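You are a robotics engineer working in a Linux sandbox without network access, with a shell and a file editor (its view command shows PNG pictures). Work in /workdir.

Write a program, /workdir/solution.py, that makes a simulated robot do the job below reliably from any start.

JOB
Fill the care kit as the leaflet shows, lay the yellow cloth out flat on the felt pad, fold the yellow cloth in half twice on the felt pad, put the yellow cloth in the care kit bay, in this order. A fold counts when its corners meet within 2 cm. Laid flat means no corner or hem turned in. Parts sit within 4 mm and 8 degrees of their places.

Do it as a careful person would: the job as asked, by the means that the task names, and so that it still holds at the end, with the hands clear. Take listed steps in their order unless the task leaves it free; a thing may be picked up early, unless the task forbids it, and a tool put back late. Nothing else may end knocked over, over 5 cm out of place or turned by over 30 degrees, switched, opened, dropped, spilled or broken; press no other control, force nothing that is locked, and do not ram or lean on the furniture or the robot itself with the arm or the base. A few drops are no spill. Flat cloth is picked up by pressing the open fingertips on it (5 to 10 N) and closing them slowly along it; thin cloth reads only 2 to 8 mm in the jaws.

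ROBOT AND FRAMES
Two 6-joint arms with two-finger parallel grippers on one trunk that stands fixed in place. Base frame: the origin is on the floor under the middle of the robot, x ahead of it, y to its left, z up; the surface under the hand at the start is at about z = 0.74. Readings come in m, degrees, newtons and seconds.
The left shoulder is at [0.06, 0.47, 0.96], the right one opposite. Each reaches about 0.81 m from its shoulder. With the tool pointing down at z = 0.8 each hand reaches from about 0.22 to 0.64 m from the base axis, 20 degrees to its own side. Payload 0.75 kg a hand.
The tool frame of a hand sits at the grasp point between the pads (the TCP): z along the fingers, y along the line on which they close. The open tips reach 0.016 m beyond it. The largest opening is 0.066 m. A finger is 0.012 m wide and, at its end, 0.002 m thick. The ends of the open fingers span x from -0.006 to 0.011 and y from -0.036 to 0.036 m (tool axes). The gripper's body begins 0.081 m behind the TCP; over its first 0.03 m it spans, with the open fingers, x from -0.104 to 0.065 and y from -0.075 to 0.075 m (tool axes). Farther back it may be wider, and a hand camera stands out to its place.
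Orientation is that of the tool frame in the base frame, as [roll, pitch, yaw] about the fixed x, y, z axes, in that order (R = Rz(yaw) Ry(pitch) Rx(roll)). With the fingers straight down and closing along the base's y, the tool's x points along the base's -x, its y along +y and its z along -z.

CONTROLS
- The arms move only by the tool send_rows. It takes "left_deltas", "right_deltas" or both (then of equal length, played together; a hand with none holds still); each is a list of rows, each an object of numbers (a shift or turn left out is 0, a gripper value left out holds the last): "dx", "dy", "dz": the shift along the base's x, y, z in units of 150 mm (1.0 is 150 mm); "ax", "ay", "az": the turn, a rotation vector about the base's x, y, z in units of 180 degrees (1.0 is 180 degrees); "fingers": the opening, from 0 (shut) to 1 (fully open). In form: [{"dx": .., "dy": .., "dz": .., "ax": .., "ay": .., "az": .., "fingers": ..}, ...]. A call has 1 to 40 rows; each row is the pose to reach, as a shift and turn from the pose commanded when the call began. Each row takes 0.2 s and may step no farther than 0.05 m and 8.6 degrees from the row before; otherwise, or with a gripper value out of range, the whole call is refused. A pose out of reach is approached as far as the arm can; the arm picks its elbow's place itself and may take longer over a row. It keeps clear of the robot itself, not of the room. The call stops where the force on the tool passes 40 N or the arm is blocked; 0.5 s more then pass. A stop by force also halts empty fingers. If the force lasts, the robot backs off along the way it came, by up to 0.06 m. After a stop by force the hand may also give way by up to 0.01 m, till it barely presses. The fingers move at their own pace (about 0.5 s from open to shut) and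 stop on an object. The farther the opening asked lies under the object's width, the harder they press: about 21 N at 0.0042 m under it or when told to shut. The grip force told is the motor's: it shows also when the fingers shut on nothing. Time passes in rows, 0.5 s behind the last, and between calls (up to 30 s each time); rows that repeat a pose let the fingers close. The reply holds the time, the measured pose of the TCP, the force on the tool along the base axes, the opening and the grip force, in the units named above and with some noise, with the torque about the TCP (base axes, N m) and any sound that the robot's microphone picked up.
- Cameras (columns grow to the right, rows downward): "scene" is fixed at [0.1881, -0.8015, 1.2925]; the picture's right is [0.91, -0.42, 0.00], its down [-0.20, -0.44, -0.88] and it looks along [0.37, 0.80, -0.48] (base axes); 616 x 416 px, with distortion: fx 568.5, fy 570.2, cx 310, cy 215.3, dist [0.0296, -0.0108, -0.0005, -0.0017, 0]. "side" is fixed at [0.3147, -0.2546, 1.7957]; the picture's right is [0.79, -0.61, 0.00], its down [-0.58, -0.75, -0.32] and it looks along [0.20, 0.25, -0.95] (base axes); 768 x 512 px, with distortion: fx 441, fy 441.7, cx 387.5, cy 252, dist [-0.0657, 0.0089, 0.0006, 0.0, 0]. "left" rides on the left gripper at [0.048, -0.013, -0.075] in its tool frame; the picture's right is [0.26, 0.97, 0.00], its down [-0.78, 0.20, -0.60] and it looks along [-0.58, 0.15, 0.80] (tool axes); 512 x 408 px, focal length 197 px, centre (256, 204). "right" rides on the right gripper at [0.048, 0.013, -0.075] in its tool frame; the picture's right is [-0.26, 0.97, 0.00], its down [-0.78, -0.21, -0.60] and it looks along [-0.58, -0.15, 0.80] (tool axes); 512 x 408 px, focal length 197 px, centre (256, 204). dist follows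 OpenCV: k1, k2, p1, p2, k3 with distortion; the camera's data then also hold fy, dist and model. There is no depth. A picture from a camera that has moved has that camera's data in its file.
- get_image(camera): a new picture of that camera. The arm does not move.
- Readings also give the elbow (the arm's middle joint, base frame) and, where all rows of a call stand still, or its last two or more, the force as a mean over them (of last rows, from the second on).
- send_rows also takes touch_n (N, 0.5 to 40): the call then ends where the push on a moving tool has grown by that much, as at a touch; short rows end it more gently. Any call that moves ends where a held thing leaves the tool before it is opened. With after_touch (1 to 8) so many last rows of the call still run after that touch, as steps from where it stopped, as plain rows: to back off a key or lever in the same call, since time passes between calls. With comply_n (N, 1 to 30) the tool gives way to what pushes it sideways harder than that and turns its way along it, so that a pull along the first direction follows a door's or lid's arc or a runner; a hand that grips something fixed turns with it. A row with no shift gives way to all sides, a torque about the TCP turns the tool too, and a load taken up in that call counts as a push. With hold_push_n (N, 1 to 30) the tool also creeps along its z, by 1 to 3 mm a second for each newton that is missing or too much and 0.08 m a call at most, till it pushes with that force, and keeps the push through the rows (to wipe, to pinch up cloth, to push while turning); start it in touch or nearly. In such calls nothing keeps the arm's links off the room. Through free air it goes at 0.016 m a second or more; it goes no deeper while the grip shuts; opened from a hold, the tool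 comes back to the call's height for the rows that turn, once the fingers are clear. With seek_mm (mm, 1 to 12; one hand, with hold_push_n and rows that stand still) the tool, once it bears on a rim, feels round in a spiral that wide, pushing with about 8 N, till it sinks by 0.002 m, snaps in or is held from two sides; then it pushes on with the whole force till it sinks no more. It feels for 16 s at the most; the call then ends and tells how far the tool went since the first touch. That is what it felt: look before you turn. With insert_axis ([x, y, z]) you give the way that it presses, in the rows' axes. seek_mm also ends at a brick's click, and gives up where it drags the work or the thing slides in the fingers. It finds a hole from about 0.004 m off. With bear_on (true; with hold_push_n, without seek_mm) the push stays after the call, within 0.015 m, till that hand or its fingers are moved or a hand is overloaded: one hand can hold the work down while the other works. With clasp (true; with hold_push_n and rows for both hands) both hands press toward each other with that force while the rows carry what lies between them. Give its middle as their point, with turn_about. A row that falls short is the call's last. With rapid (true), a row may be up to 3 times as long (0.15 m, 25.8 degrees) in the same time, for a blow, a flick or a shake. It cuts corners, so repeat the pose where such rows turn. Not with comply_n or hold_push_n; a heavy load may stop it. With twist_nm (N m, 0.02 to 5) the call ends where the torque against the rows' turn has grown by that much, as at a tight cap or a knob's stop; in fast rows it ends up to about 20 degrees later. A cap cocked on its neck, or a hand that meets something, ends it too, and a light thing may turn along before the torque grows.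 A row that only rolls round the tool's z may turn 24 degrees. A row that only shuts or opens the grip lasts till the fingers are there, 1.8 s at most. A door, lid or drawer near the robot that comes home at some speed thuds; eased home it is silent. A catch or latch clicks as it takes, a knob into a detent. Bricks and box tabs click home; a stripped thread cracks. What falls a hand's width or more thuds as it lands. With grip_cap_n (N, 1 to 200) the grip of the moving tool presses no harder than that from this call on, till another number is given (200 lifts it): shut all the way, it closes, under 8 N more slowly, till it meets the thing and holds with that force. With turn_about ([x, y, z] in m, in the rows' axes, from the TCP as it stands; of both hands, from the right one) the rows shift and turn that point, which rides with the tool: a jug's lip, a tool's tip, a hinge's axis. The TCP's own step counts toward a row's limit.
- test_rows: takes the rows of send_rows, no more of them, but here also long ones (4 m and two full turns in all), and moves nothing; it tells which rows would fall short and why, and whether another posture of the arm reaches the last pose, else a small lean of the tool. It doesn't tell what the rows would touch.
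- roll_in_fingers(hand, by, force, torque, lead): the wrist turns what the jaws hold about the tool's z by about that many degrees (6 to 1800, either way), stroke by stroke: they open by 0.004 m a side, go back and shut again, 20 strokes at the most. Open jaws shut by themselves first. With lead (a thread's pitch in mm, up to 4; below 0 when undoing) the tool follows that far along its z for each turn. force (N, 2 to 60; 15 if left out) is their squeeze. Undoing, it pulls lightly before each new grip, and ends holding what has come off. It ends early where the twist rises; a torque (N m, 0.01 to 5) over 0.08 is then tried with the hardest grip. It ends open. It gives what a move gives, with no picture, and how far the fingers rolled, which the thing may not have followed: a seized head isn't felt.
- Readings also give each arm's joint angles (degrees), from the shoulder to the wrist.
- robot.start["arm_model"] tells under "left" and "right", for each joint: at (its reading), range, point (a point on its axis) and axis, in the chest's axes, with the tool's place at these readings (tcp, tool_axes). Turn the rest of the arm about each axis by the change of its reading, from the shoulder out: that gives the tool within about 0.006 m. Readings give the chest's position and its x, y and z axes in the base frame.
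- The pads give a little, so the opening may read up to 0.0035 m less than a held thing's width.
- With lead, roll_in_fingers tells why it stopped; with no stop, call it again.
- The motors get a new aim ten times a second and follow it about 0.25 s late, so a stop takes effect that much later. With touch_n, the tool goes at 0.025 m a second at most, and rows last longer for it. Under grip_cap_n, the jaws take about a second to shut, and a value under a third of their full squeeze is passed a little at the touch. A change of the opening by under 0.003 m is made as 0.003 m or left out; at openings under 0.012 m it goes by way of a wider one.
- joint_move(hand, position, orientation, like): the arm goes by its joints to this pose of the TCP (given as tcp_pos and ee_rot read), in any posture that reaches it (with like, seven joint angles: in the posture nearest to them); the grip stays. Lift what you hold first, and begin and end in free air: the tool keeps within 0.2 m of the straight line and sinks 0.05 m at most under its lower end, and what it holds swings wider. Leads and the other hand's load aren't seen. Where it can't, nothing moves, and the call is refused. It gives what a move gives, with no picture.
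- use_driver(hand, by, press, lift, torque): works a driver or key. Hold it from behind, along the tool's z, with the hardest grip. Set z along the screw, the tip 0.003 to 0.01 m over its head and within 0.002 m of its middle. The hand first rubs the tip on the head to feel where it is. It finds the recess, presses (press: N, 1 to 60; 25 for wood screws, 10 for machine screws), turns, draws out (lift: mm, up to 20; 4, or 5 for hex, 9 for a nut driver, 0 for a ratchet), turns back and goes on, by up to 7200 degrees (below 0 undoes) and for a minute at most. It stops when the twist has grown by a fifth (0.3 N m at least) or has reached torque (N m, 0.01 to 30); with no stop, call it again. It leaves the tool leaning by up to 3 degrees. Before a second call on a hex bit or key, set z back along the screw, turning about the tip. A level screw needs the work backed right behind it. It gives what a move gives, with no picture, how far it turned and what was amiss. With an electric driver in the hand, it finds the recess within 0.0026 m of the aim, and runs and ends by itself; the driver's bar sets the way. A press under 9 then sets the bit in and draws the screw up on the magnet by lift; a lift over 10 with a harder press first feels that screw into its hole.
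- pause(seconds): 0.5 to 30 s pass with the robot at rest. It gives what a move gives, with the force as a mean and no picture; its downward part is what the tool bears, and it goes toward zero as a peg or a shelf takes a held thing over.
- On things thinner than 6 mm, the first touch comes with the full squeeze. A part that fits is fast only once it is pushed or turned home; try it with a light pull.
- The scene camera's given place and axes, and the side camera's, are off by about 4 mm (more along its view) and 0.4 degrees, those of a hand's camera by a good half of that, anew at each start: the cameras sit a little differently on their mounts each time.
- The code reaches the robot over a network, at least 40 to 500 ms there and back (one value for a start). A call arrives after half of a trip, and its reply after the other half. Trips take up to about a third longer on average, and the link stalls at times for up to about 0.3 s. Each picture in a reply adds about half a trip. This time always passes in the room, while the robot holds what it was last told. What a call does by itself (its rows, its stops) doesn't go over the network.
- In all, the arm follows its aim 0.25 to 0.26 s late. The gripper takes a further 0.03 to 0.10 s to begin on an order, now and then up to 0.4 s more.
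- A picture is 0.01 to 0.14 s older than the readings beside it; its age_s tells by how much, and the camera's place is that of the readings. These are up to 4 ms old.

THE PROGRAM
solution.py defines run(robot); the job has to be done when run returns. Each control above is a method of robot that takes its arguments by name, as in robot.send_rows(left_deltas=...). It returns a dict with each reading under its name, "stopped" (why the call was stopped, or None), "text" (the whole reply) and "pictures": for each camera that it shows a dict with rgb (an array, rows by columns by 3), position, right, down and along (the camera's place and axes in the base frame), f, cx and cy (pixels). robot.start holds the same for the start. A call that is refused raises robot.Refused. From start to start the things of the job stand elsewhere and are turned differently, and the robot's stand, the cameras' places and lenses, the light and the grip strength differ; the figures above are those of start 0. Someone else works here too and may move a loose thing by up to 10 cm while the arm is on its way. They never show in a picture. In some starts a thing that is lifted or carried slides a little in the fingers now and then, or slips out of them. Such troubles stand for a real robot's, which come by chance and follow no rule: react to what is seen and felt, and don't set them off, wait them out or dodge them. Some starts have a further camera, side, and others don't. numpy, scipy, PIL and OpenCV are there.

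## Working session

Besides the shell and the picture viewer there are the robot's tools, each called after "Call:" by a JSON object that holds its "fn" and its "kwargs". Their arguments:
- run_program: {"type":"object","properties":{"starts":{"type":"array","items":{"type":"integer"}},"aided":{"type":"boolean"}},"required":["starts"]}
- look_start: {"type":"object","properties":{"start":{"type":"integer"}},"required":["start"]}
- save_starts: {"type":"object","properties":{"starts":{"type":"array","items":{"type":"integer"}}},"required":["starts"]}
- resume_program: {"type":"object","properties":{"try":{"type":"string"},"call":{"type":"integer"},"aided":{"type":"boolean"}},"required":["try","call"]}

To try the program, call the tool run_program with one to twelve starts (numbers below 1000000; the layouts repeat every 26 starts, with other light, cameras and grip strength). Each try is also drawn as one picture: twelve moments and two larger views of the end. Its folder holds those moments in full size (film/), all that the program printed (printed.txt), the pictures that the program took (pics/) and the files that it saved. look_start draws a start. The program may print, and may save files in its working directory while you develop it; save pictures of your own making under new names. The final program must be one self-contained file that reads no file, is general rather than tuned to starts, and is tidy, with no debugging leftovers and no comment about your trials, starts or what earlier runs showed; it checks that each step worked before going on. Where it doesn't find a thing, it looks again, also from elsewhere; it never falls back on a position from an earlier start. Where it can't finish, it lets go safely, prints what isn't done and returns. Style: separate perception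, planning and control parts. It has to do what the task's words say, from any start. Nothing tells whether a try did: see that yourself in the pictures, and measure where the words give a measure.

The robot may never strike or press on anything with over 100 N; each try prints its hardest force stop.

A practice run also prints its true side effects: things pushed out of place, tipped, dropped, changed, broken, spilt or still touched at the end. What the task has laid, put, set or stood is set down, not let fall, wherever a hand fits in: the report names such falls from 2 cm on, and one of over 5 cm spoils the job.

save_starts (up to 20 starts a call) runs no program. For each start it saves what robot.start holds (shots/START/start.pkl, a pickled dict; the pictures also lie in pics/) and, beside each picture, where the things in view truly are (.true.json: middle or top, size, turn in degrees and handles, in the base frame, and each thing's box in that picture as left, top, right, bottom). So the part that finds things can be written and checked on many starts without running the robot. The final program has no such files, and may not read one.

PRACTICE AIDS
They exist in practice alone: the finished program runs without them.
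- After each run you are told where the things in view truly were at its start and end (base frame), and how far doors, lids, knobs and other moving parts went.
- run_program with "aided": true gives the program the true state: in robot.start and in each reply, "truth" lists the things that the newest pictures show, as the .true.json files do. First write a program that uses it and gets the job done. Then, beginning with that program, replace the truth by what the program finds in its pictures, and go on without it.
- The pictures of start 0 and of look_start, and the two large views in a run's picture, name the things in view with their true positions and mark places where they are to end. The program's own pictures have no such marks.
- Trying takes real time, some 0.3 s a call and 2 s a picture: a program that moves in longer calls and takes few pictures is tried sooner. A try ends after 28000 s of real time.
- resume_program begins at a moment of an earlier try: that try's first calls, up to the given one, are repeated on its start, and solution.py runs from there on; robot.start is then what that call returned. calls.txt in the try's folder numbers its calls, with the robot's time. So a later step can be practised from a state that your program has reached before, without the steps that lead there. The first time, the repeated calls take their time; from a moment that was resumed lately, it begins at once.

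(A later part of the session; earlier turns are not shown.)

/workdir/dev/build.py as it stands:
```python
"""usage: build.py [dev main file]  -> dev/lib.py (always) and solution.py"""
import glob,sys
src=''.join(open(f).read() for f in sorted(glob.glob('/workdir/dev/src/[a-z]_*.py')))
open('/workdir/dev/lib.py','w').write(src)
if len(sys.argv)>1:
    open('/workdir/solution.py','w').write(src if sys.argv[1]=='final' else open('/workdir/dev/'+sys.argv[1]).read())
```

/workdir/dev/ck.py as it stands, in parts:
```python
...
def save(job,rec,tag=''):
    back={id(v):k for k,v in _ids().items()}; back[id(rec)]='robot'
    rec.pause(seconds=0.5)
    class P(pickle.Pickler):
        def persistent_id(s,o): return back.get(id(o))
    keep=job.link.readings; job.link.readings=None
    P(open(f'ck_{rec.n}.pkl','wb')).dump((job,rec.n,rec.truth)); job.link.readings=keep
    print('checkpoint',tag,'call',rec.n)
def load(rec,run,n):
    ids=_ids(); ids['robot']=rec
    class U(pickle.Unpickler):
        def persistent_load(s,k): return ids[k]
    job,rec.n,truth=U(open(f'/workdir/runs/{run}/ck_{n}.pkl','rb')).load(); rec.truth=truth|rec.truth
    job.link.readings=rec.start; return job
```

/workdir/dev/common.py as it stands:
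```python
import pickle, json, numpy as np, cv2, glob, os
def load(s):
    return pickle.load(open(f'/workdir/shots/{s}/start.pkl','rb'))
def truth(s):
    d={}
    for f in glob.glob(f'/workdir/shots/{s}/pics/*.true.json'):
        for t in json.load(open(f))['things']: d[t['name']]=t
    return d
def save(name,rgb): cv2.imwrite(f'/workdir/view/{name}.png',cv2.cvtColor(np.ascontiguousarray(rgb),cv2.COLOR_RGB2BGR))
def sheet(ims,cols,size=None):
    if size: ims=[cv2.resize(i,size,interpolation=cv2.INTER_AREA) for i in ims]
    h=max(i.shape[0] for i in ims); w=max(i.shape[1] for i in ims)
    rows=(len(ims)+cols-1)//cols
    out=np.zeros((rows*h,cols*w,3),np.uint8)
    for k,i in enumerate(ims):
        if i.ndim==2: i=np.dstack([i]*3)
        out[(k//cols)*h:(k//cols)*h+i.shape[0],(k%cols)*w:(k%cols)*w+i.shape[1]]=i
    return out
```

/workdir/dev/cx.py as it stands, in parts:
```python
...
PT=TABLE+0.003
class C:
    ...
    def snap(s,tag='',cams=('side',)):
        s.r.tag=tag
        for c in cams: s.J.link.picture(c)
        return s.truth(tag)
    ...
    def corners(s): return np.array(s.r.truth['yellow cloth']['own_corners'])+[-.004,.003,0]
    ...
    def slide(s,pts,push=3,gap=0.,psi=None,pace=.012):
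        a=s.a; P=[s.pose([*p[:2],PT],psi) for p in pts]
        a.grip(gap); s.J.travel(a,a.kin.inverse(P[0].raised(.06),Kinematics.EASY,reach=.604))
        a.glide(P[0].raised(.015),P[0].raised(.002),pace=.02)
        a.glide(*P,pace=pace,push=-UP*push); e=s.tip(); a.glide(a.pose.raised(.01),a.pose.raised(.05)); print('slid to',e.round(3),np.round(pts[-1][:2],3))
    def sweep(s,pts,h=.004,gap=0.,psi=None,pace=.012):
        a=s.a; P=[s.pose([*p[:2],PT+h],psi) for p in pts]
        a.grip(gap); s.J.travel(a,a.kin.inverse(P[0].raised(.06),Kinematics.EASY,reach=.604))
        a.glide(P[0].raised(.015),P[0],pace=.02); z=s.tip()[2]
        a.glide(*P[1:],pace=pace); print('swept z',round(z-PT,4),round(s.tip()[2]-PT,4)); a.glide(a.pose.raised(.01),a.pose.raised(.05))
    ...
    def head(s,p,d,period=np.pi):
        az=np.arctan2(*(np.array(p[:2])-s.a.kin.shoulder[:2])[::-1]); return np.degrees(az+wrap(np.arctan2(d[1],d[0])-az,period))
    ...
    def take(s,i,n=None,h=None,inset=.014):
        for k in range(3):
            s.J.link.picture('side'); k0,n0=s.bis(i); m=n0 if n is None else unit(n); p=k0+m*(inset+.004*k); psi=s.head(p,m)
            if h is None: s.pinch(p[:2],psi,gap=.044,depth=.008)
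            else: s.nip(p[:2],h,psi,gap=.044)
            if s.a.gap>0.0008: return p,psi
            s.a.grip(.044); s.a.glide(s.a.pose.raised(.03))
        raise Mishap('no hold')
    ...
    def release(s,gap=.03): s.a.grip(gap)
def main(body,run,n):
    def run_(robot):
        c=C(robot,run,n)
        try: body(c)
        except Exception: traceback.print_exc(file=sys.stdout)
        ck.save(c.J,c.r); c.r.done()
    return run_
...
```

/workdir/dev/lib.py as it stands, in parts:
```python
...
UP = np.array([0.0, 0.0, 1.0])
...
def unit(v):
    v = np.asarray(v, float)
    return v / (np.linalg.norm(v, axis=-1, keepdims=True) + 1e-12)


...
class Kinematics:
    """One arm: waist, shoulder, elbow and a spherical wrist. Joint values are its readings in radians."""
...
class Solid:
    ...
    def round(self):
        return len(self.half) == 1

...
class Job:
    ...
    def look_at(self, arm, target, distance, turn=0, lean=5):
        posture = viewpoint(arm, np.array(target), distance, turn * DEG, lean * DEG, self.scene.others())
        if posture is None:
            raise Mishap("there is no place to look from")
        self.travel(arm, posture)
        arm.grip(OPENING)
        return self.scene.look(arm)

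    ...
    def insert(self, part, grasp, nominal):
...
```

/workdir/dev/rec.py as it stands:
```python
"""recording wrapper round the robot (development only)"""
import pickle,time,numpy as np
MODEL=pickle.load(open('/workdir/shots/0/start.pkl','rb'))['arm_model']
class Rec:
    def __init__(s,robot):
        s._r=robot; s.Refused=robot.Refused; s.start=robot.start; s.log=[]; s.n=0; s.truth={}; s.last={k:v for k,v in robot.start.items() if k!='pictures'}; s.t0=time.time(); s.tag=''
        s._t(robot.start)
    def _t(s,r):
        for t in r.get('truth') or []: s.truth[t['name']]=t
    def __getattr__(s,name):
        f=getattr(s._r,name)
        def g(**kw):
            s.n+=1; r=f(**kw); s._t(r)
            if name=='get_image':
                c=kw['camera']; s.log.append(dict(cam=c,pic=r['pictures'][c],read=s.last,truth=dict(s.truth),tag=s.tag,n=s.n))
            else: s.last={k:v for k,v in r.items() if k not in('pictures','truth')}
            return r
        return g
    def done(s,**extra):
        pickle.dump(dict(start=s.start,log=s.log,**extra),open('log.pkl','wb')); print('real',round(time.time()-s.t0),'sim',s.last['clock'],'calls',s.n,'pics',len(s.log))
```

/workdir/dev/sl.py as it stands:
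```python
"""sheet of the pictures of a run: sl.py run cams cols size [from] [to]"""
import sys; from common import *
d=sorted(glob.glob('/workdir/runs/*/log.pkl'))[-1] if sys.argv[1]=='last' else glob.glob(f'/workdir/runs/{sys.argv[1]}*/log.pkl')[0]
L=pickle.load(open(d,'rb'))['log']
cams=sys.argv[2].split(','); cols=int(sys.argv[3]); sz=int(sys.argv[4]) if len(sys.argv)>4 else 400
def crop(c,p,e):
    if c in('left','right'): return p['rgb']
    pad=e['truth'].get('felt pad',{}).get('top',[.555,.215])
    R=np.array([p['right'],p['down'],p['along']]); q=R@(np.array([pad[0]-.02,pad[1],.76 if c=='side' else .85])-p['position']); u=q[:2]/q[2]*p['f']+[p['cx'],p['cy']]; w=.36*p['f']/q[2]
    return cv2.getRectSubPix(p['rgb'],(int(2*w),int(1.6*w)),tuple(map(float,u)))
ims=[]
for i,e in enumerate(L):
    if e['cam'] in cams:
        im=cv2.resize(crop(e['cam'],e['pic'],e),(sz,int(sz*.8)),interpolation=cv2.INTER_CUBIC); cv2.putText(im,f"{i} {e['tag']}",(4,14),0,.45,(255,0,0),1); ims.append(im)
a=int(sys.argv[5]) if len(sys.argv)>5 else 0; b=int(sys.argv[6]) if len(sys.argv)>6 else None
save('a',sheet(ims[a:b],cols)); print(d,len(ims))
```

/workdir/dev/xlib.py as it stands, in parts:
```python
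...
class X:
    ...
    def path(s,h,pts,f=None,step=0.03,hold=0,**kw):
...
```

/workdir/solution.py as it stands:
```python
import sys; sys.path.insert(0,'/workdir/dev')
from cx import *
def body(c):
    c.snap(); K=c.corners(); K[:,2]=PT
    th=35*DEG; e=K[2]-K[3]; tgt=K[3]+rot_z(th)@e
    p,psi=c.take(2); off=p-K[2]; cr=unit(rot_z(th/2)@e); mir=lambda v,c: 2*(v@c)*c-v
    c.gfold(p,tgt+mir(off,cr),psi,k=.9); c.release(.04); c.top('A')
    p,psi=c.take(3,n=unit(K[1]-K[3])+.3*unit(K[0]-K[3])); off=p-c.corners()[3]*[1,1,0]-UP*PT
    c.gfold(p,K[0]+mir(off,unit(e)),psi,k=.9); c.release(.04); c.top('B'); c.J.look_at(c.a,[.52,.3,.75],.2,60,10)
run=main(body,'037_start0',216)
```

View /workdir/view/a.png

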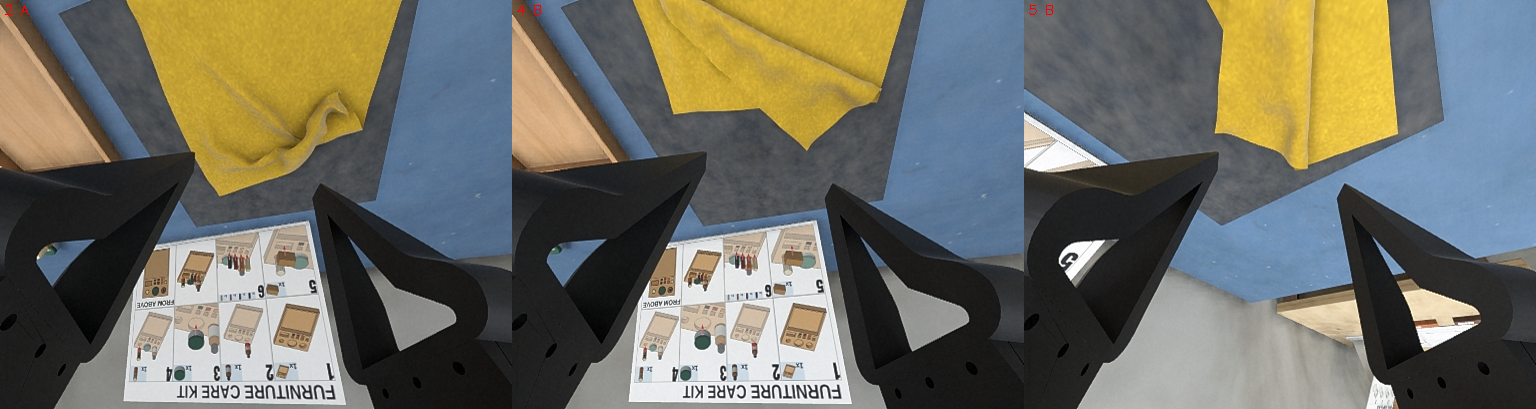

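```bash
cd /workdir/dev; cat > m_c1.py <<'EOF'
import sys; sys.path.insert(0,'/workdir/dev')
from cx import *
def body(c):
    c.J.look_at(c.a,[.40,.15,.75],.18,0,0)
    c.snap(); K=c.corners(); K[:,2]=PT
    mir=lambda v,c: 2*(v@c)*c-v
    cr=unit(np.cross(K[1]-K[2],UP))
    p,psi=c.take(2,inset=.011); off=p-K[2]
    c.gfold(p,K[1]+mir(off,cr),psi,k=.9); c.snap('held',('side','left')); c.release(.04); c.top('C',(.47,.24)); c.J.look_at(c.a,[.42,.36,.75],.18,0,0); c.J.look_at(c.a,[.40,.15,.75],.18,0,0); c.J.look_at(c.a,[.47,.24,.75],.27,70,0)
run=main(body,'043_start0',245)
EOF
python build.py m_c1.py
```

```text
(no output)
```

Call:
{"fn": "resume_program", "kwargs": {"try": "043_start0", "call": 245, "aided": true}}

```text
start 0: the program ran to its end; ended at 415 s after 29 calls; force stops 0; side effects: none; picture: runs/044_start0/film.png
truly, at the start (base frame, m): care kit tray middle [0.501, -0.112, 0.753], turned -95.0 degrees; small oil bottle middle [0.746, -0.207, 0.783], turned -114.0 degrees; beeswax tin middle [0.707, -0.355, 0.752], turned -89.0 degrees; round wax dauber middle [0.672, -0.287, 0.776], turned -94.0 degrees; cork rubbing block middle [0.628, -0.389, 0.756], turned -110.0 degrees; cream filler stick middle [0.456, -0.35, 0.774], turned -77.0 degrees; orange filler stick middle [0.485, -0.291, 0.774], turned -77.0 degrees; red filler stick middle [0.496, -0.34, 0.774], turned -77.0 degrees; black filler stick middle [0.444, -0.301, 0.774], turned -77.0 degrees; yellow cloth middle [0.54, 0.24, 0.763], its own corners [[0.505, 0.229, 0.744], [0.56, 0.159, 0.744], [0.48, 0.21, 0.769], [0.612, 0.332, 0.748]], 20% lying open; felt pad top [0.555, 0.215, 0.743], turned -90.0 degrees; care kit bay top [0.448, -0.107, 0.746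], turned -95.0 degrees; wax stick block middle [0.47, -0.32, 0.749], turned -77.0 degrees
truly, at the end (base frame, m): care kit tray middle [0.501, -0.112, 0.753], turned -95.0 degrees; small oil bottle middle [0.746, -0.207, 0.783], turned -114.0 degrees; beeswax tin middle [0.707, -0.355, 0.752], turned -89.0 degrees; round wax dauber middle [0.672, -0.287, 0.776], turned -94.0 degrees; cork rubbing block middle [0.628, -0.389, 0.756], turned -110.0 degrees; cream filler stick middle [0.456, -0.35, 0.774], turned -77.0 degrees; orange filler stick middle [0.485, -0.291, 0.774], turned -77.0 degrees; red filler stick middle [0.496, -0.34, 0.774], turned -77.0 degrees; black filler stick middle [0.444, -0.301, 0.774], turned -77.0 degrees; yellow cloth middle [0.456, 0.244, 0.747], its own corners [[0.384, 0.112, 0.744], [0.415, 0.388, 0.744], [0.419, 0.385, 0.77], [0.435, 0.121, 0.747]], 46% lying open; felt pad top [0.555, 0.215, 0.743], turned -90.0 degrees; care kit bay top [0.448, -0.107, 0.746], turned -95.0 degrees; wax stick block middle [0.47, -0.32, 0.749], turned -77.0 degrees; leaflet middle [0.859, 0.066, 0.873], turned -88.0 degrees
 [[384, 112, 744], [424, 387, 744], [594, 268, 750], [384, 115, 763]] top 0.768 open 0.51
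  int 0.0222 -0.0026
pinch [0.579 0.271] tip [0.5796 0.2735 0.7402] z0 0.7404 gap 0.002
held [[384, 112, 744], [415, 388, 744], [430, 379, 763], [435, 121, 747]] top 0.768 open 0.45
C [[384, 112, 744], [415, 388, 744], [419, 385, 770], [435, 121, 747]] top 0.77 open 0.46
checkpoint  call 274
real 51 sim 415.3 calls 274 pics 9
```

```bash
cd /workdir/dev; python sl.py last left 3 480
```

```text
/workdir/runs/044_start0/log.pkl 6
```

View /workdir/view/a.png

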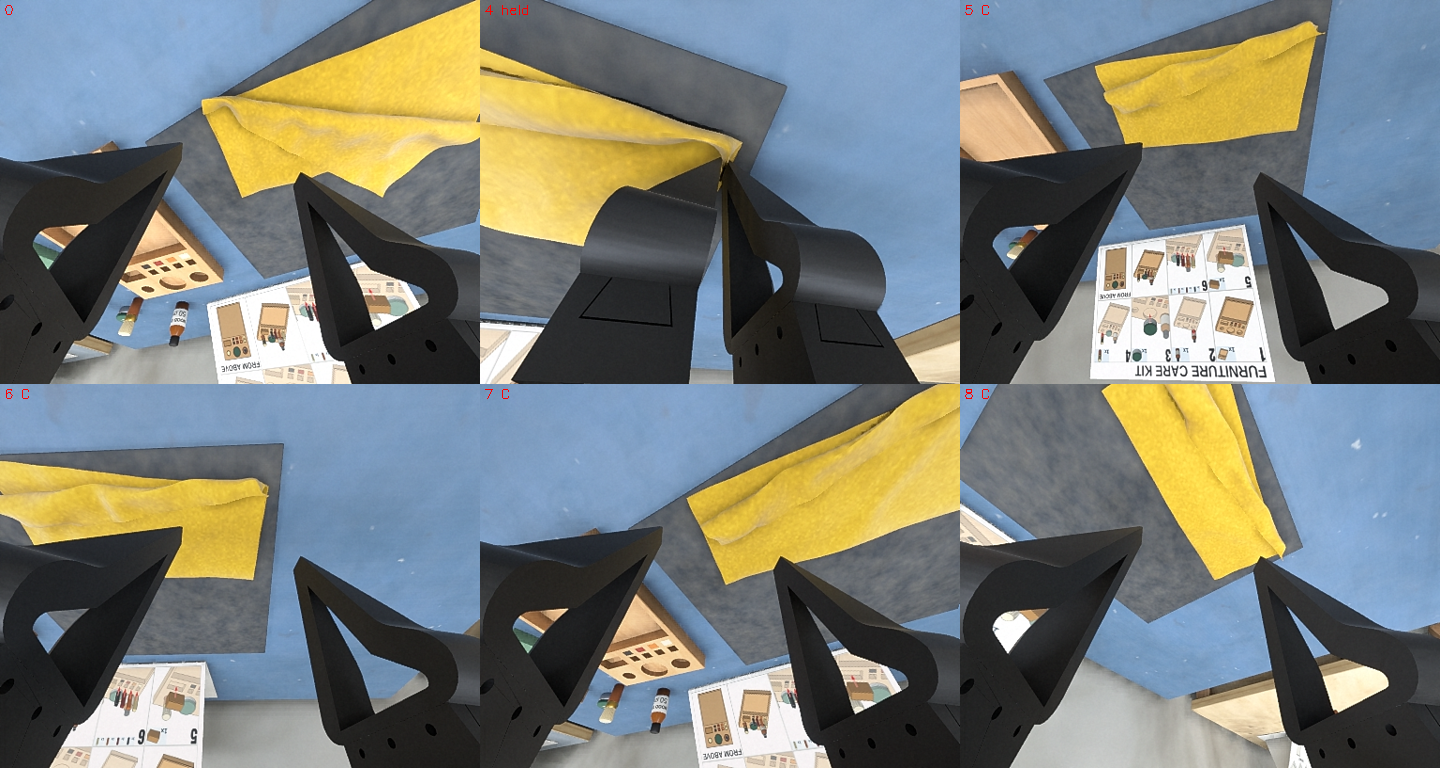

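```bash
cd /workdir/dev; which gcc cc clang tcc g++ rustc; python -c "import numba" ; cat > zm.py <<'EOF'
"""zoomed crops round cloth corners: zm.py run idx[:corner],... half"""
import sys; from common import *
d=sorted(glob.glob('/workdir/runs/*/log.pkl'))[-1] if sys.argv[1]=='last' else glob.glob(f'/workdir/runs/{sys.argv[1]}*/log.pkl')[0]
L=pickle.load(open(d,'rb'))['log']; ims=[]
for a in sys.argv[2].split(','):
    i,x,y,w=map(int,a.split(':')); im=cv2.getRectSubPix(L[i]['pic']['rgb'],(2*w,2*w),(x,y)); ims.append(cv2.resize(im,(400,400),interpolation=cv2.INTER_CUBIC))
save('a',sheet(ims,min(4,len(ims))))
EOF
python zm.py last 0:260:140:70,7:270:140:70,5:190:100:70,6:270:130:50
```

```text
which: no gcc in (/usr/local/sbin:/usr/local/bin:/usr/sbin:/usr/bin:/sbin:/bin)
which: no cc in (/usr/local/sbin:/usr/local/bin:/usr/sbin:/usr/bin:/sbin:/bin)
which: no clang in (/usr/local/sbin:/usr/local/bin:/usr/sbin:/usr/bin:/sbin:/bin)
which: no tcc in (/usr/local/sbin:/usr/local/bin:/usr/sbin:/usr/bin:/sbin:/bin)
which: no g++ in (/usr/local/sbin:/usr/local/bin:/usr/sbin:/usr/bin:/sbin:/bin)
which: no rustc in (/usr/local/sbin:/usr/local/bin:/usr/sbin:/usr/bin:/sbin:/bin)
Traceback (most recent call last):
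  File "<string>", line 1, in <module>
    import numba
ModuleNotFoundError: No module named 'numba'
```

View /workdir/view/a.png

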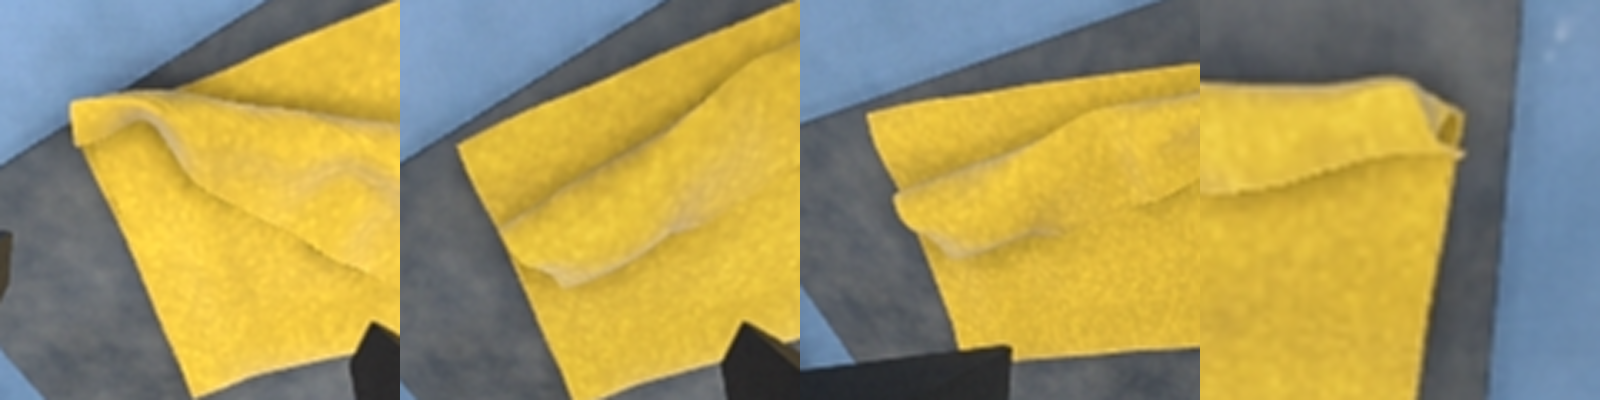

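```bash
cd /workdir/dev; cat > m_c1.py <<'EOF'
import sys; sys.path.insert(0,'/workdir/dev')
from cx import *
def body(c):
    c.snap(); K=c.corners(); K[:,2]=PT
    e=unit(K[1]-K[0]); n=np.cross(e,UP)
    for t in (.14,.045,.235):
        a=K[0]+e*t+n*.09; b=K[0]+e*t-n*.015
        c.sweep([a,b],h=.007,gap=.05,psi=c.head(a,n)); c.top(f's{t}',(.44,.25),.24)
run=main(body,'044_start0',274)
EOF
python build.py m_c1.py
```

```text
(no output)
```

Call:
{"fn": "resume_program", "kwargs": {"try": "044_start0", "call": 274, "aided": true}}

```text
start 0: the program ran to its end; ended at 456 s after 29 calls; force stops 0; side effects: none; picture: runs/045_start0/film.png
truly, at the start (base frame, m): care kit tray middle [0.501, -0.112, 0.753], turned -95.0 degrees; small oil bottle middle [0.746, -0.207, 0.783], turned -114.0 degrees; beeswax tin middle [0.707, -0.355, 0.752], turned -89.0 degrees; round wax dauber middle [0.672, -0.287, 0.776], turned -94.0 degrees; cork rubbing block middle [0.628, -0.389, 0.756], turned -110.0 degrees; cream filler stick middle [0.456, -0.35, 0.774], turned -77.0 degrees; orange filler stick middle [0.485, -0.291, 0.774], turned -77.0 degrees; red filler stick middle [0.496, -0.34, 0.774], turned -77.0 degrees; black filler stick middle [0.444, -0.301, 0.774], turned -77.0 degrees; yellow cloth middle [0.54, 0.24, 0.763], its own corners [[0.505, 0.229, 0.744], [0.56, 0.159, 0.744], [0.48, 0.21, 0.769], [0.612, 0.332, 0.748]], 20% lying open; felt pad top [0.555, 0.215, 0.743], turned -90.0 degrees; care kit bay top [0.448, -0.107, 0.746], turned -95.0 degrees; wax stick block middle [0.47, -0.32, 0.749], turned -77.0 degrees
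truly, at the end (base frame, m): care kit tray middle [0.501, -0.112, 0.753], turned -95.0 degrees; small oil bottle middle [0.746, -0.207, 0.783], turned -114.0 degrees; beeswax tin middle [0.707, -0.355, 0.752], turned -89.0 degrees; round wax dauber middle [0.672, -0.287, 0.776], turned -94.0 degrees; cork rubbing block middle [0.628, -0.389, 0.756], turned -110.0 degrees; cream filler stick middle [0.456, -0.35, 0.774], turned -77.0 degrees; orange filler stick middle [0.485, -0.291, 0.774], turned -77.0 degrees; red filler stick middle [0.496, -0.34, 0.774], turned -77.0 degrees; black filler stick middle [0.444, -0.301, 0.774], turned -77.0 degrees; yellow cloth middle [0.447, 0.245, 0.746], its own corners [[0.383, 0.112, 0.744], [0.415, 0.388, 0.744], [0.389, 0.39, 0.755], [0.351, 0.124, 0.752]], 55% lying open; felt pad top [0.555, 0.215, 0.743], turned -90.0 degrees; care kit bay top [0.448, -0.107, 0.746], turned -95.0 degrees; wax stick block middle [0.47, -0.32, 0.749], turned -77.0 degrees
 [[384, 112, 744], [415, 388, 744], [419, 385, 770], [435, 121, 747]] top 0.77 open 0.46
swept z 0.0076 0.0061
s0.14 [[384, 112, 744], [415, 388, 744], [391, 389, 758], [351, 123, 753]] top 0.758 open 0.55
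swept z 0.0068 0.0056
s0.045 [[383, 112, 744], [415, 388, 744], [391, 389, 758], [351, 124, 752]] top 0.758 open 0.55
swept z 0.0078 0.0052
s0.235 [[383, 112, 744], [415, 388, 744], [389, 390, 755], [351, 124, 752]] top 0.758 open 0.55
checkpoint  call 303
real 44 sim 455.8 calls 303 pics 4
```

```bash
cd /workdir/dev; python - <<'EOF'
import re
s=open('sl.py').read()
s=s.replace("    if c in('left','right'): return p['rgb']\n","""    if c in('left','right'):
        if os.environ.get('FULL'): return p['rgb']
        r=p['rgb'].astype(int); m=((r[...,0]>r[...,2]+70)&(r[...,1]>r[...,2]+55)&(r[...,1]>.75*r[...,0])).astype(np.uint8); m=cv2.morphologyEx(m,cv2.MORPH_OPEN,np.ones((5,5)))
        n,l,st,_=cv2.connectedComponentsWithStats(m)
        if n<2: return p['rgb']
        x,y,w,h=st[1+np.argmax(st[1:,4]),:4]; W=int(max(w,h/.8)+24)
        return cv2.getRectSubPix(p['rgb'],(W,int(W*.8)),(float(x+w/2),float(y+h/2)))
""")
open('sl.py','w').write(s)
EOF
python sl.py last left 3 420
```

```text
/workdir/runs/045_start0/log.pkl 3
```

View /workdir/view/a.png

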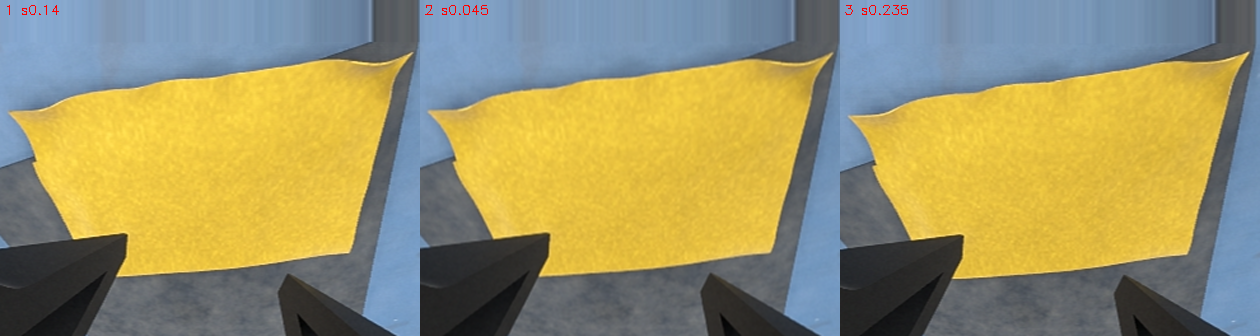

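```bash
cd /workdir/dev; cat > m_c1.py <<'EOF'
import sys; sys.path.insert(0,'/workdir/dev')
from cx import *
def body(c):
    c.snap(); K=c.corners(); K[:,2]=PT
    e=unit(K[1]-K[0]); n=np.cross(e,UP)
    for h in (.004,.002,0.):
        a=K[0]+e*.14+n*.07; b=a+n*.025
        c.sweep([a,b],h=h,gap=.05,psi=c.head(a,n),pace=.006); c.snap(f'h{h}')
    a=K[0]+e*.14+n*.07; b=a+n*.025
    c.slide([a,b],push=1.5,gap=.05,psi=c.head(a,n),pace=.006); c.top('slide',(.46,.25),.24)
run=main(body,'045_start0',303)
EOF
python build.py m_c1.py
```

```text
(no output)
```

Call:
{"fn": "resume_program", "kwargs": {"try": "045_start0", "call": 303, "aided": true}}

```text
start 0: the program ran to its end; ended at 491 s after 29 calls; force stops 0; side effects: none; picture: runs/046_start0/film.png
truly, at the start (base frame, m): care kit tray middle [0.501, -0.112, 0.753], turned -95.0 degrees; small oil bottle middle [0.746, -0.207, 0.783], turned -114.0 degrees; beeswax tin middle [0.707, -0.355, 0.752], turned -89.0 degrees; round wax dauber middle [0.672, -0.287, 0.776], turned -94.0 degrees; cork rubbing block middle [0.628, -0.389, 0.756], turned -110.0 degrees; cream filler stick middle [0.456, -0.35, 0.774], turned -77.0 degrees; orange filler stick middle [0.485, -0.291, 0.774], turned -77.0 degrees; red filler stick middle [0.496, -0.34, 0.774], turned -77.0 degrees; black filler stick middle [0.444, -0.301, 0.774], turned -77.0 degrees; yellow cloth middle [0.54, 0.24, 0.763], its own corners [[0.505, 0.229, 0.744], [0.56, 0.159, 0.744], [0.48, 0.21, 0.769], [0.612, 0.332, 0.748]], 20% lying open; felt pad top [0.555, 0.215, 0.743], turned -90.0 degrees; care kit bay top [0.448, -0.107, 0.746], turned -95.0 degrees; wax stick block middle [0.47, -0.32, 0.749],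 turned -77.0 degrees
truly, at the end (base frame, m): care kit tray middle [0.501, -0.112, 0.753], turned -95.0 degrees; small oil bottle middle [0.746, -0.207, 0.783], turned -114.0 degrees; beeswax tin middle [0.707, -0.355, 0.752], turned -89.0 degrees; round wax dauber middle [0.672, -0.287, 0.776], turned -94.0 degrees; cork rubbing block middle [0.628, -0.389, 0.756], turned -110.0 degrees; cream filler stick middle [0.456, -0.35, 0.774], turned -77.0 degrees; orange filler stick middle [0.485, -0.291, 0.774], turned -77.0 degrees; red filler stick middle [0.496, -0.34, 0.774], turned -77.0 degrees; black filler stick middle [0.444, -0.301, 0.774], turned -77.0 degrees; yellow cloth middle [0.473, 0.237, 0.747], its own corners [[0.393, 0.115, 0.744], [0.425, 0.376, 0.744], [0.414, 0.366, 0.757], [0.384, 0.125, 0.757]], 49% lying open; felt pad top [0.555, 0.215, 0.743], turned -90.0 degrees; care kit bay top [0.448, -0.107, 0.746], turned -95.0 degrees; wax stick block middle [0.47, -0.32, 0.749], turned -77.0 degrees
 [[383, 112, 744], [415, 388, 744], [389, 390, 755], [351, 124, 752]] top 0.758 open 0.55
swept z 0.0044 0.0035
h0.004 [[383, 112, 744], [415, 388, 744], [389, 390, 755], [351, 124, 752]] top 0.758 open 0.55
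swept z 0.0029 0.0026
h0.002 [[384, 112, 744], [415, 388, 744], [389, 390, 755], [351, 124, 752]] top 0.758 open 0.55
swept z 0.0015 0.0017
h0.0 [[391, 115, 744], [419, 381, 744], [400, 376, 756], [369, 124, 755]] top 0.762 open 0.53
slid to [0.486 0.24  0.744] [0.489 0.243]
slide [[393, 115, 744], [425, 376, 744], [414, 366, 757], [384, 125, 757]] top 0.773 open 0.49
checkpoint  call 332
real 46 sim 490.9 calls 332 pics 5
```

```bash
cd /workdir/dev; cat > m_c1.py <<'EOF'
import sys; sys.path.insert(0,'/workdir/dev')
from cx import *
def body(c):
    c.snap(); K=c.corners(); K[:,2]=PT; e=unit(K[1]-K[0]); n=np.cross(e,UP); short=.026
    mir=lambda v,c: 2*(v@c)*c-v
    p,psi=c.take(2,inset=.012); off=p-K[2]
    c.gfold(p,K[1]+n*.8*.28-e*.33*.28+off,psi,k=.5); c.release(.04); c.top('A')
    p,psi=c.take(3,inset=.012); off=p-c.corners()[3]*[1,1,0]-UP*PT
    c.gfold(p,K[0]+n*(short+.009)+e*.009,psi,k=.9); c.release(.04); c.top('B',(.5,.24))
    p,psi=c.take(2,inset=.012)
    c.gfold(p,K[1]+n*(short+.009)-e*.009,psi,k=.9); c.release(.04); c.top('C',(.47,.24))
    a=K[0]+e*.14+n*.11; b=K[0]+e*.14-n*.015
    c.sweep([a,b],h=.006,gap=.05,psi=c.head(a,n)); c.top('sweep',(.46,.25),.24)
run=main(body,'037_start0',216)
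EOF
python build.py m_c1.py
```

```text
(no output)
```

Call:
{"fn": "resume_program", "kwargs": {"try": "037_start0", "call": 216, "aided": true}}

```text
start 0: the program ran to its end; ended at 401 s after 47 calls; force stops 0; side effects: none; picture: runs/047_start0/film.png
truly, at the start (base frame, m): care kit tray middle [0.501, -0.112, 0.753], turned -95.0 degrees; small oil bottle middle [0.746, -0.207, 0.783], turned -114.0 degrees; beeswax tin middle [0.707, -0.355, 0.752], turned -89.0 degrees; round wax dauber middle [0.672, -0.287, 0.776], turned -94.0 degrees; cork rubbing block middle [0.628, -0.389, 0.756], turned -110.0 degrees; cream filler stick middle [0.456, -0.35, 0.774], turned -77.0 degrees; orange filler stick middle [0.485, -0.291, 0.774], turned -77.0 degrees; red filler stick middle [0.496, -0.34, 0.774], turned -77.0 degrees; black filler stick middle [0.444, -0.301, 0.774], turned -77.0 degrees; yellow cloth middle [0.54, 0.24, 0.763], its own corners [[0.505, 0.229, 0.744], [0.56, 0.159, 0.744], [0.48, 0.21, 0.769], [0.612, 0.332, 0.748]], 20% lying open; felt pad top [0.555, 0.215, 0.743], turned -90.0 degrees; care kit bay top [0.448, -0.107, 0.746], turned -95.0 degrees; wax stick block middle [0.47, -0.32, 0.749], turned -77.0 degrees
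truly, at the end (base frame, m): care kit tray middle [0.501, -0.112, 0.753], turned -95.0 degrees; small oil bottle middle [0.746, -0.207, 0.783], turned -114.0 degrees; beeswax tin middle [0.707, -0.355, 0.752], turned -89.0 degrees; round wax dauber middle [0.672, -0.287, 0.776], turned -94.0 degrees; cork rubbing block middle [0.628, -0.389, 0.756], turned -110.0 degrees; cream filler stick middle [0.456, -0.35, 0.774], turned -77.0 degrees; orange filler stick middle [0.485, -0.291, 0.774], turned -77.0 degrees; red filler stick middle [0.496, -0.34, 0.774], turned -77.0 degrees; black filler stick middle [0.444, -0.301, 0.774], turned -77.0 degrees; yellow cloth middle [0.392, 0.259, 0.752], its own corners [[0.344, 0.124, 0.741], [0.424, 0.379, 0.744], [0.434, 0.394, 0.765], [0.324, 0.162, 0.773]], 34% lying open; felt pad top [0.555, 0.215, 0.743], turned -90.0 degrees; care kit bay top [0.448, -0.107, 0.746], turned -95.0 degrees; wax stick block middle [0.47, -0.32, 0.749], turned -77.0 degrees
 [[381, 113, 744], [422, 388, 744], [691, 350, 751], [643, 83, 747]] top 0.758 open 0.97
pinch [0.677 0.346] tip [0.6771 0.3448 0.7421] z0 0.7423 gap 0.002
A [[381, 114, 744], [432, 388, 744], [616, 249, 779], [652, 92, 747]] top 0.779 open 0.83
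pinch [0.639 0.103] tip [0.6469 0.1116 0.7473] z0 0.7469 gap 0.002
B [[377, 115, 743], [435, 386, 744], [622, 233, 752], [412, 111, 754]] top 0.773 open 0.57
pinch [0.606 0.237] tip [0.6085 0.2395 0.7444] z0 0.7441 gap 0.0022
C [[380, 114, 744], [438, 386, 744], [430, 410, 768], [447, 142, 748]] top 0.768 open 0.41
swept z 0.007 0.004
sweep [[344, 124, 741], [424, 379, 744], [434, 394, 765], [324, 162, 773]] top 0.782 open 0.34
checkpoint  call 263
real 121 sim 400.8 calls 263 pics 8
```

```bash
cd /workdir/dev; python sl.py last left 4 380
```

```text
/workdir/runs/047_start0/log.pkl 4
```

View /workdir/view/a.png

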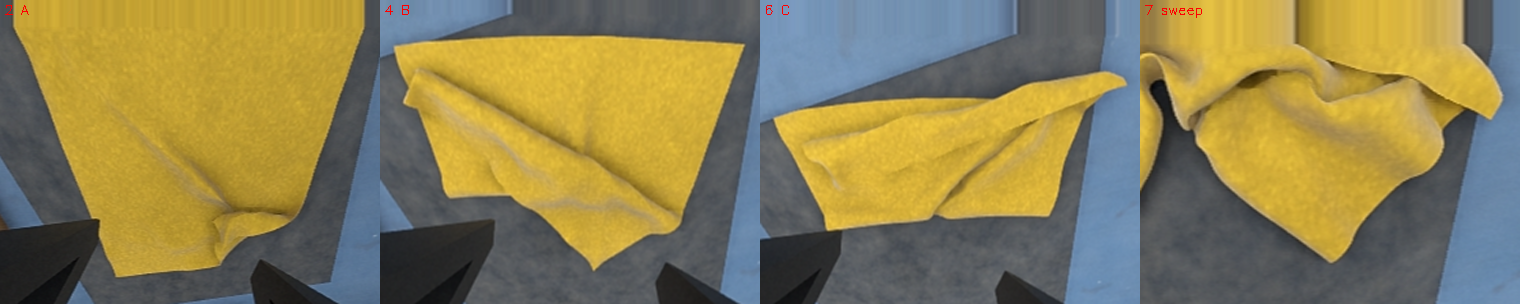

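```bash
cd /workdir/dev; python - <<'EOF'
from common import *
import lib
for s in range(26):
    t=truth(s); p=t['felt pad']; T=t['care kit tray']; b=t.get('care kit bay'); st=load(s)
    k=lib.Kinematics(st['arm_model']['right'],np.array(st['chest position']))
    c=t['yellow cloth']; K=(np.array(c['own_corners'])[:,:2]-p['top'][:2])*1000
    print(s,p['top'][:2],p['yaw'],'tray',T['centre'][:2],T['yaw'],'sh',k.shoulder.round(3),round(k.hand,3),K.round().astype(int).tolist() if s<6 else '')
EOF
```

```text
0 [0.555, 0.215] -90.0 tray [0.501, -0.112] -95.0 sh [ 0.06 -0.47  0.96] 0.2 [[-50, 14], [5, -56], [-75, -5], [57, 117]]
1 [0.555, 0.165] -90.0 tray [0.507, -0.142] -90.0 sh [ 0.06 -0.47  0.96] 0.2 [[-50, 14], [5, -56], [-75, -5], [57, 117]]
2 [0.555, 0.265] -90.0 tray [0.493, -0.066] -86.0 sh [ 0.06 -0.47  0.96] 0.2 [[-50, 14], [5, -56], [-75, -5], [57, 117]]
3 [0.555, 0.365] -90.0 tray [0.575, 0.036] -89.0 sh [ 0.06 -0.47  0.96] 0.2 [[-50, 14], [5, -56], [-75, -5], [57, 117]]
4 [0.555, 0.265] -90.0 tray [0.479, -0.076] -89.0 sh [ 0.06 -0.47  0.96] 0.2 [[-50, 14], [5, -56], [-75, -5], [57, 117]]
5 [0.555, 0.215] -90.0 tray [0.518, -0.095] -93.0 sh [ 0.06 -0.47  0.96] 0.2 [[-50, 14], [5, -56], [-75, -5], [57, 117]]
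6 [0.555, 0.165] -90.0 tray [0.545, -0.154] -90.0 sh [ 0.06 -0.47  0.96] 0.2 
7 [0.555, 0.165] -90.0 tray [0.511, -0.157] -86.0 sh [ 0.06 -0.47  0.96] 0.2 
8 [0.555, 0.265] -90.0 tray [0.501, -0.068] -88.0 sh [ 0.06 -0.47  0.96] 0.2 
9 [0.555, 0.365] -90.0 tray [0.492, 0.053] -93.0 sh [ 0.06 -0.47  0.96] 0.2 
10 [0.555, 0.265] -90.0 tray [0.482, -0.046] -92.0 sh [ 0.06 -0.47  0.96] 0.2 
11 [0.555, 0.215] -90.0 tray [0.507, -0.124] -88.0 sh [ 0.06 -0.47  0.96] 0.2 
12 [0.555, 0.215] -90.0 tray [0.557, -0.109] -94.0 sh [ 0.06 -0.47  0.96] 0.2 
13 [0.605, 0.215] -90.0 tray [0.562, -0.122] -91.0 sh [ 0.06 -0.47  0.96] 0.2 
14 [0.555, 0.265] -90.0 tray [0.489, -0.037] -89.0 sh [ 0.06 -0.47  0.96] 0.2 
15 [0.555, 0.165] -90.0 tray [0.506, -0.164] -83.0 sh [ 0.06 -0.47  0.96] 0.2 
16 [0.555, 0.265] -90.0 tray [0.515, -0.061] -85.0 sh [ 0.06 -0.47  0.96] 0.2 
17 [0.555, 0.165] -90.0 tray [0.528, -0.158] -97.0 sh [ 0.06 -0.47  0.96] 0.2 Traceback (most recent call last):
  File "<stdin>", line 4, in <module>
KeyError: 'felt pad'
```

```bash
cd /workdir/dev; python - <<'EOF'
from common import *
import lib
for s in range(18,26):
    t=truth(s); p=t.get('felt pad'); T=t['care kit tray']
    print(s,p and p['top'][:2],'tray',T['centre'][:2],T['yaw'],t.get('yellow cloth',{}).get('centre'),t.get('leaflet',{}).get('centre'))
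st=load(0); k=lib.Kinematics(st['arm_model']['right'],np.array(st['chest position'])); print(k.upper,k.fore,k.hand,k.crook/lib.DEG,(k.limits/lib.DEG).round(1).tolist())
print(truth(0)['yellow cloth']); print(truth(0)['felt pad']); print(truth(0)['care kit bay'])
EOF
```

```text
18 None tray [0.472, -0.046] -95.0 [0.539, 0.29, 0.763] None
19 None tray [0.542, -0.106] -85.0 [0.54, 0.24, 0.763] None
20 [0.555, 0.265] tray [0.504, -0.059] -89.0 [0.54, 0.29, 0.763] None
21 [0.555, 0.265] tray [0.549, -0.048] -86.0 [0.54, 0.29, 0.763] None
22 [0.555, 0.215] tray [0.568, -0.095] -94.0 [0.54, 0.24, 0.763] None
23 [0.555, 0.165] tray [0.581, -0.175] -88.0 [0.539, 0.19, 0.763] None
24 [0.555, 0.165] tray [0.545, -0.15] -90.0 [0.54, 0.19, 0.763] None
25 [0.555, 0.165] tray [0.537, -0.162] -84.0 [0.54, 0.19, 0.763] None
0.30582839959689806 0.29995409648811266 0.19972693859367094 11.229480391781278 [[-175.0, 175.0], [-104.0, 70.0], [2.0, 178.0], [-175.0, 175.0], [-105.0, 126.0], [-175.0, 175.0]]
{'name': 'yellow cloth', 'centre': [0.54, 0.24, 0.763], 'corners': [[0.48, 0.21, 0.769], [0.56, 0.159, 0.744], [0.612, 0.332, 0.748], [0.536, 0.326, 0.748]], 'top_z': 0.796, 'own_corners': [[0.505, 0.229, 0.744], [0.56, 0.159, 0.744], [0.48, 0.21, 0.769], [0.612, 0.332, 0.748]], 'lies_open': 0.2, 'box': [248, 178, 315, 229]}
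{'name': 'felt pad', 'top': [0.555, 0.215, 0.743], 'size': [0.37, 0.35], 'yaw': -90.0}
{'name': 'care kit bay', 'top': [0.448, -0.107, 0.746], 'size': [0.174, 0.174], 'yaw': -95.0}
```

```bash
cd /workdir/dev; cat > t23.py <<'EOF'
from common import *
L=pickle.load(open('/workdir/runs/024_start0/log.pkl','rb'))['log']; ims=[]
for i,e in enumerate(L):
    if e['cam']!='left': continue
    r=e['pic']['rgb'].astype(int); m=((r[...,0]>r[...,2]+70)&(r[...,1]>r[...,2]+55)&(r[...,1]>.75*r[...,0])).astype(np.uint8); m=cv2.morphologyEx(m,cv2.MORPH_OPEN,np.ones((5,5)))
    n,l,st,_=cv2.connectedComponentsWithStats(m)
    if n<2: continue
    x,y,w,h=st[1+np.argmax(st[1:,4]),:4]; W=int(max(w,h)+24); print(i,w,h)
    if W>110: ims.append(cv2.resize(cv2.getRectSubPix(e['pic']['rgb'],(W,W),(float(x+w/2),float(y+h/2))),(380,380),interpolation=cv2.INTER_CUBIC))
save('a',sheet(ims[-4:],4))
EOF
python t23.py
```

```text
5 15 32
7 102 78
9 92 124
10 147 147
11 111 78
```

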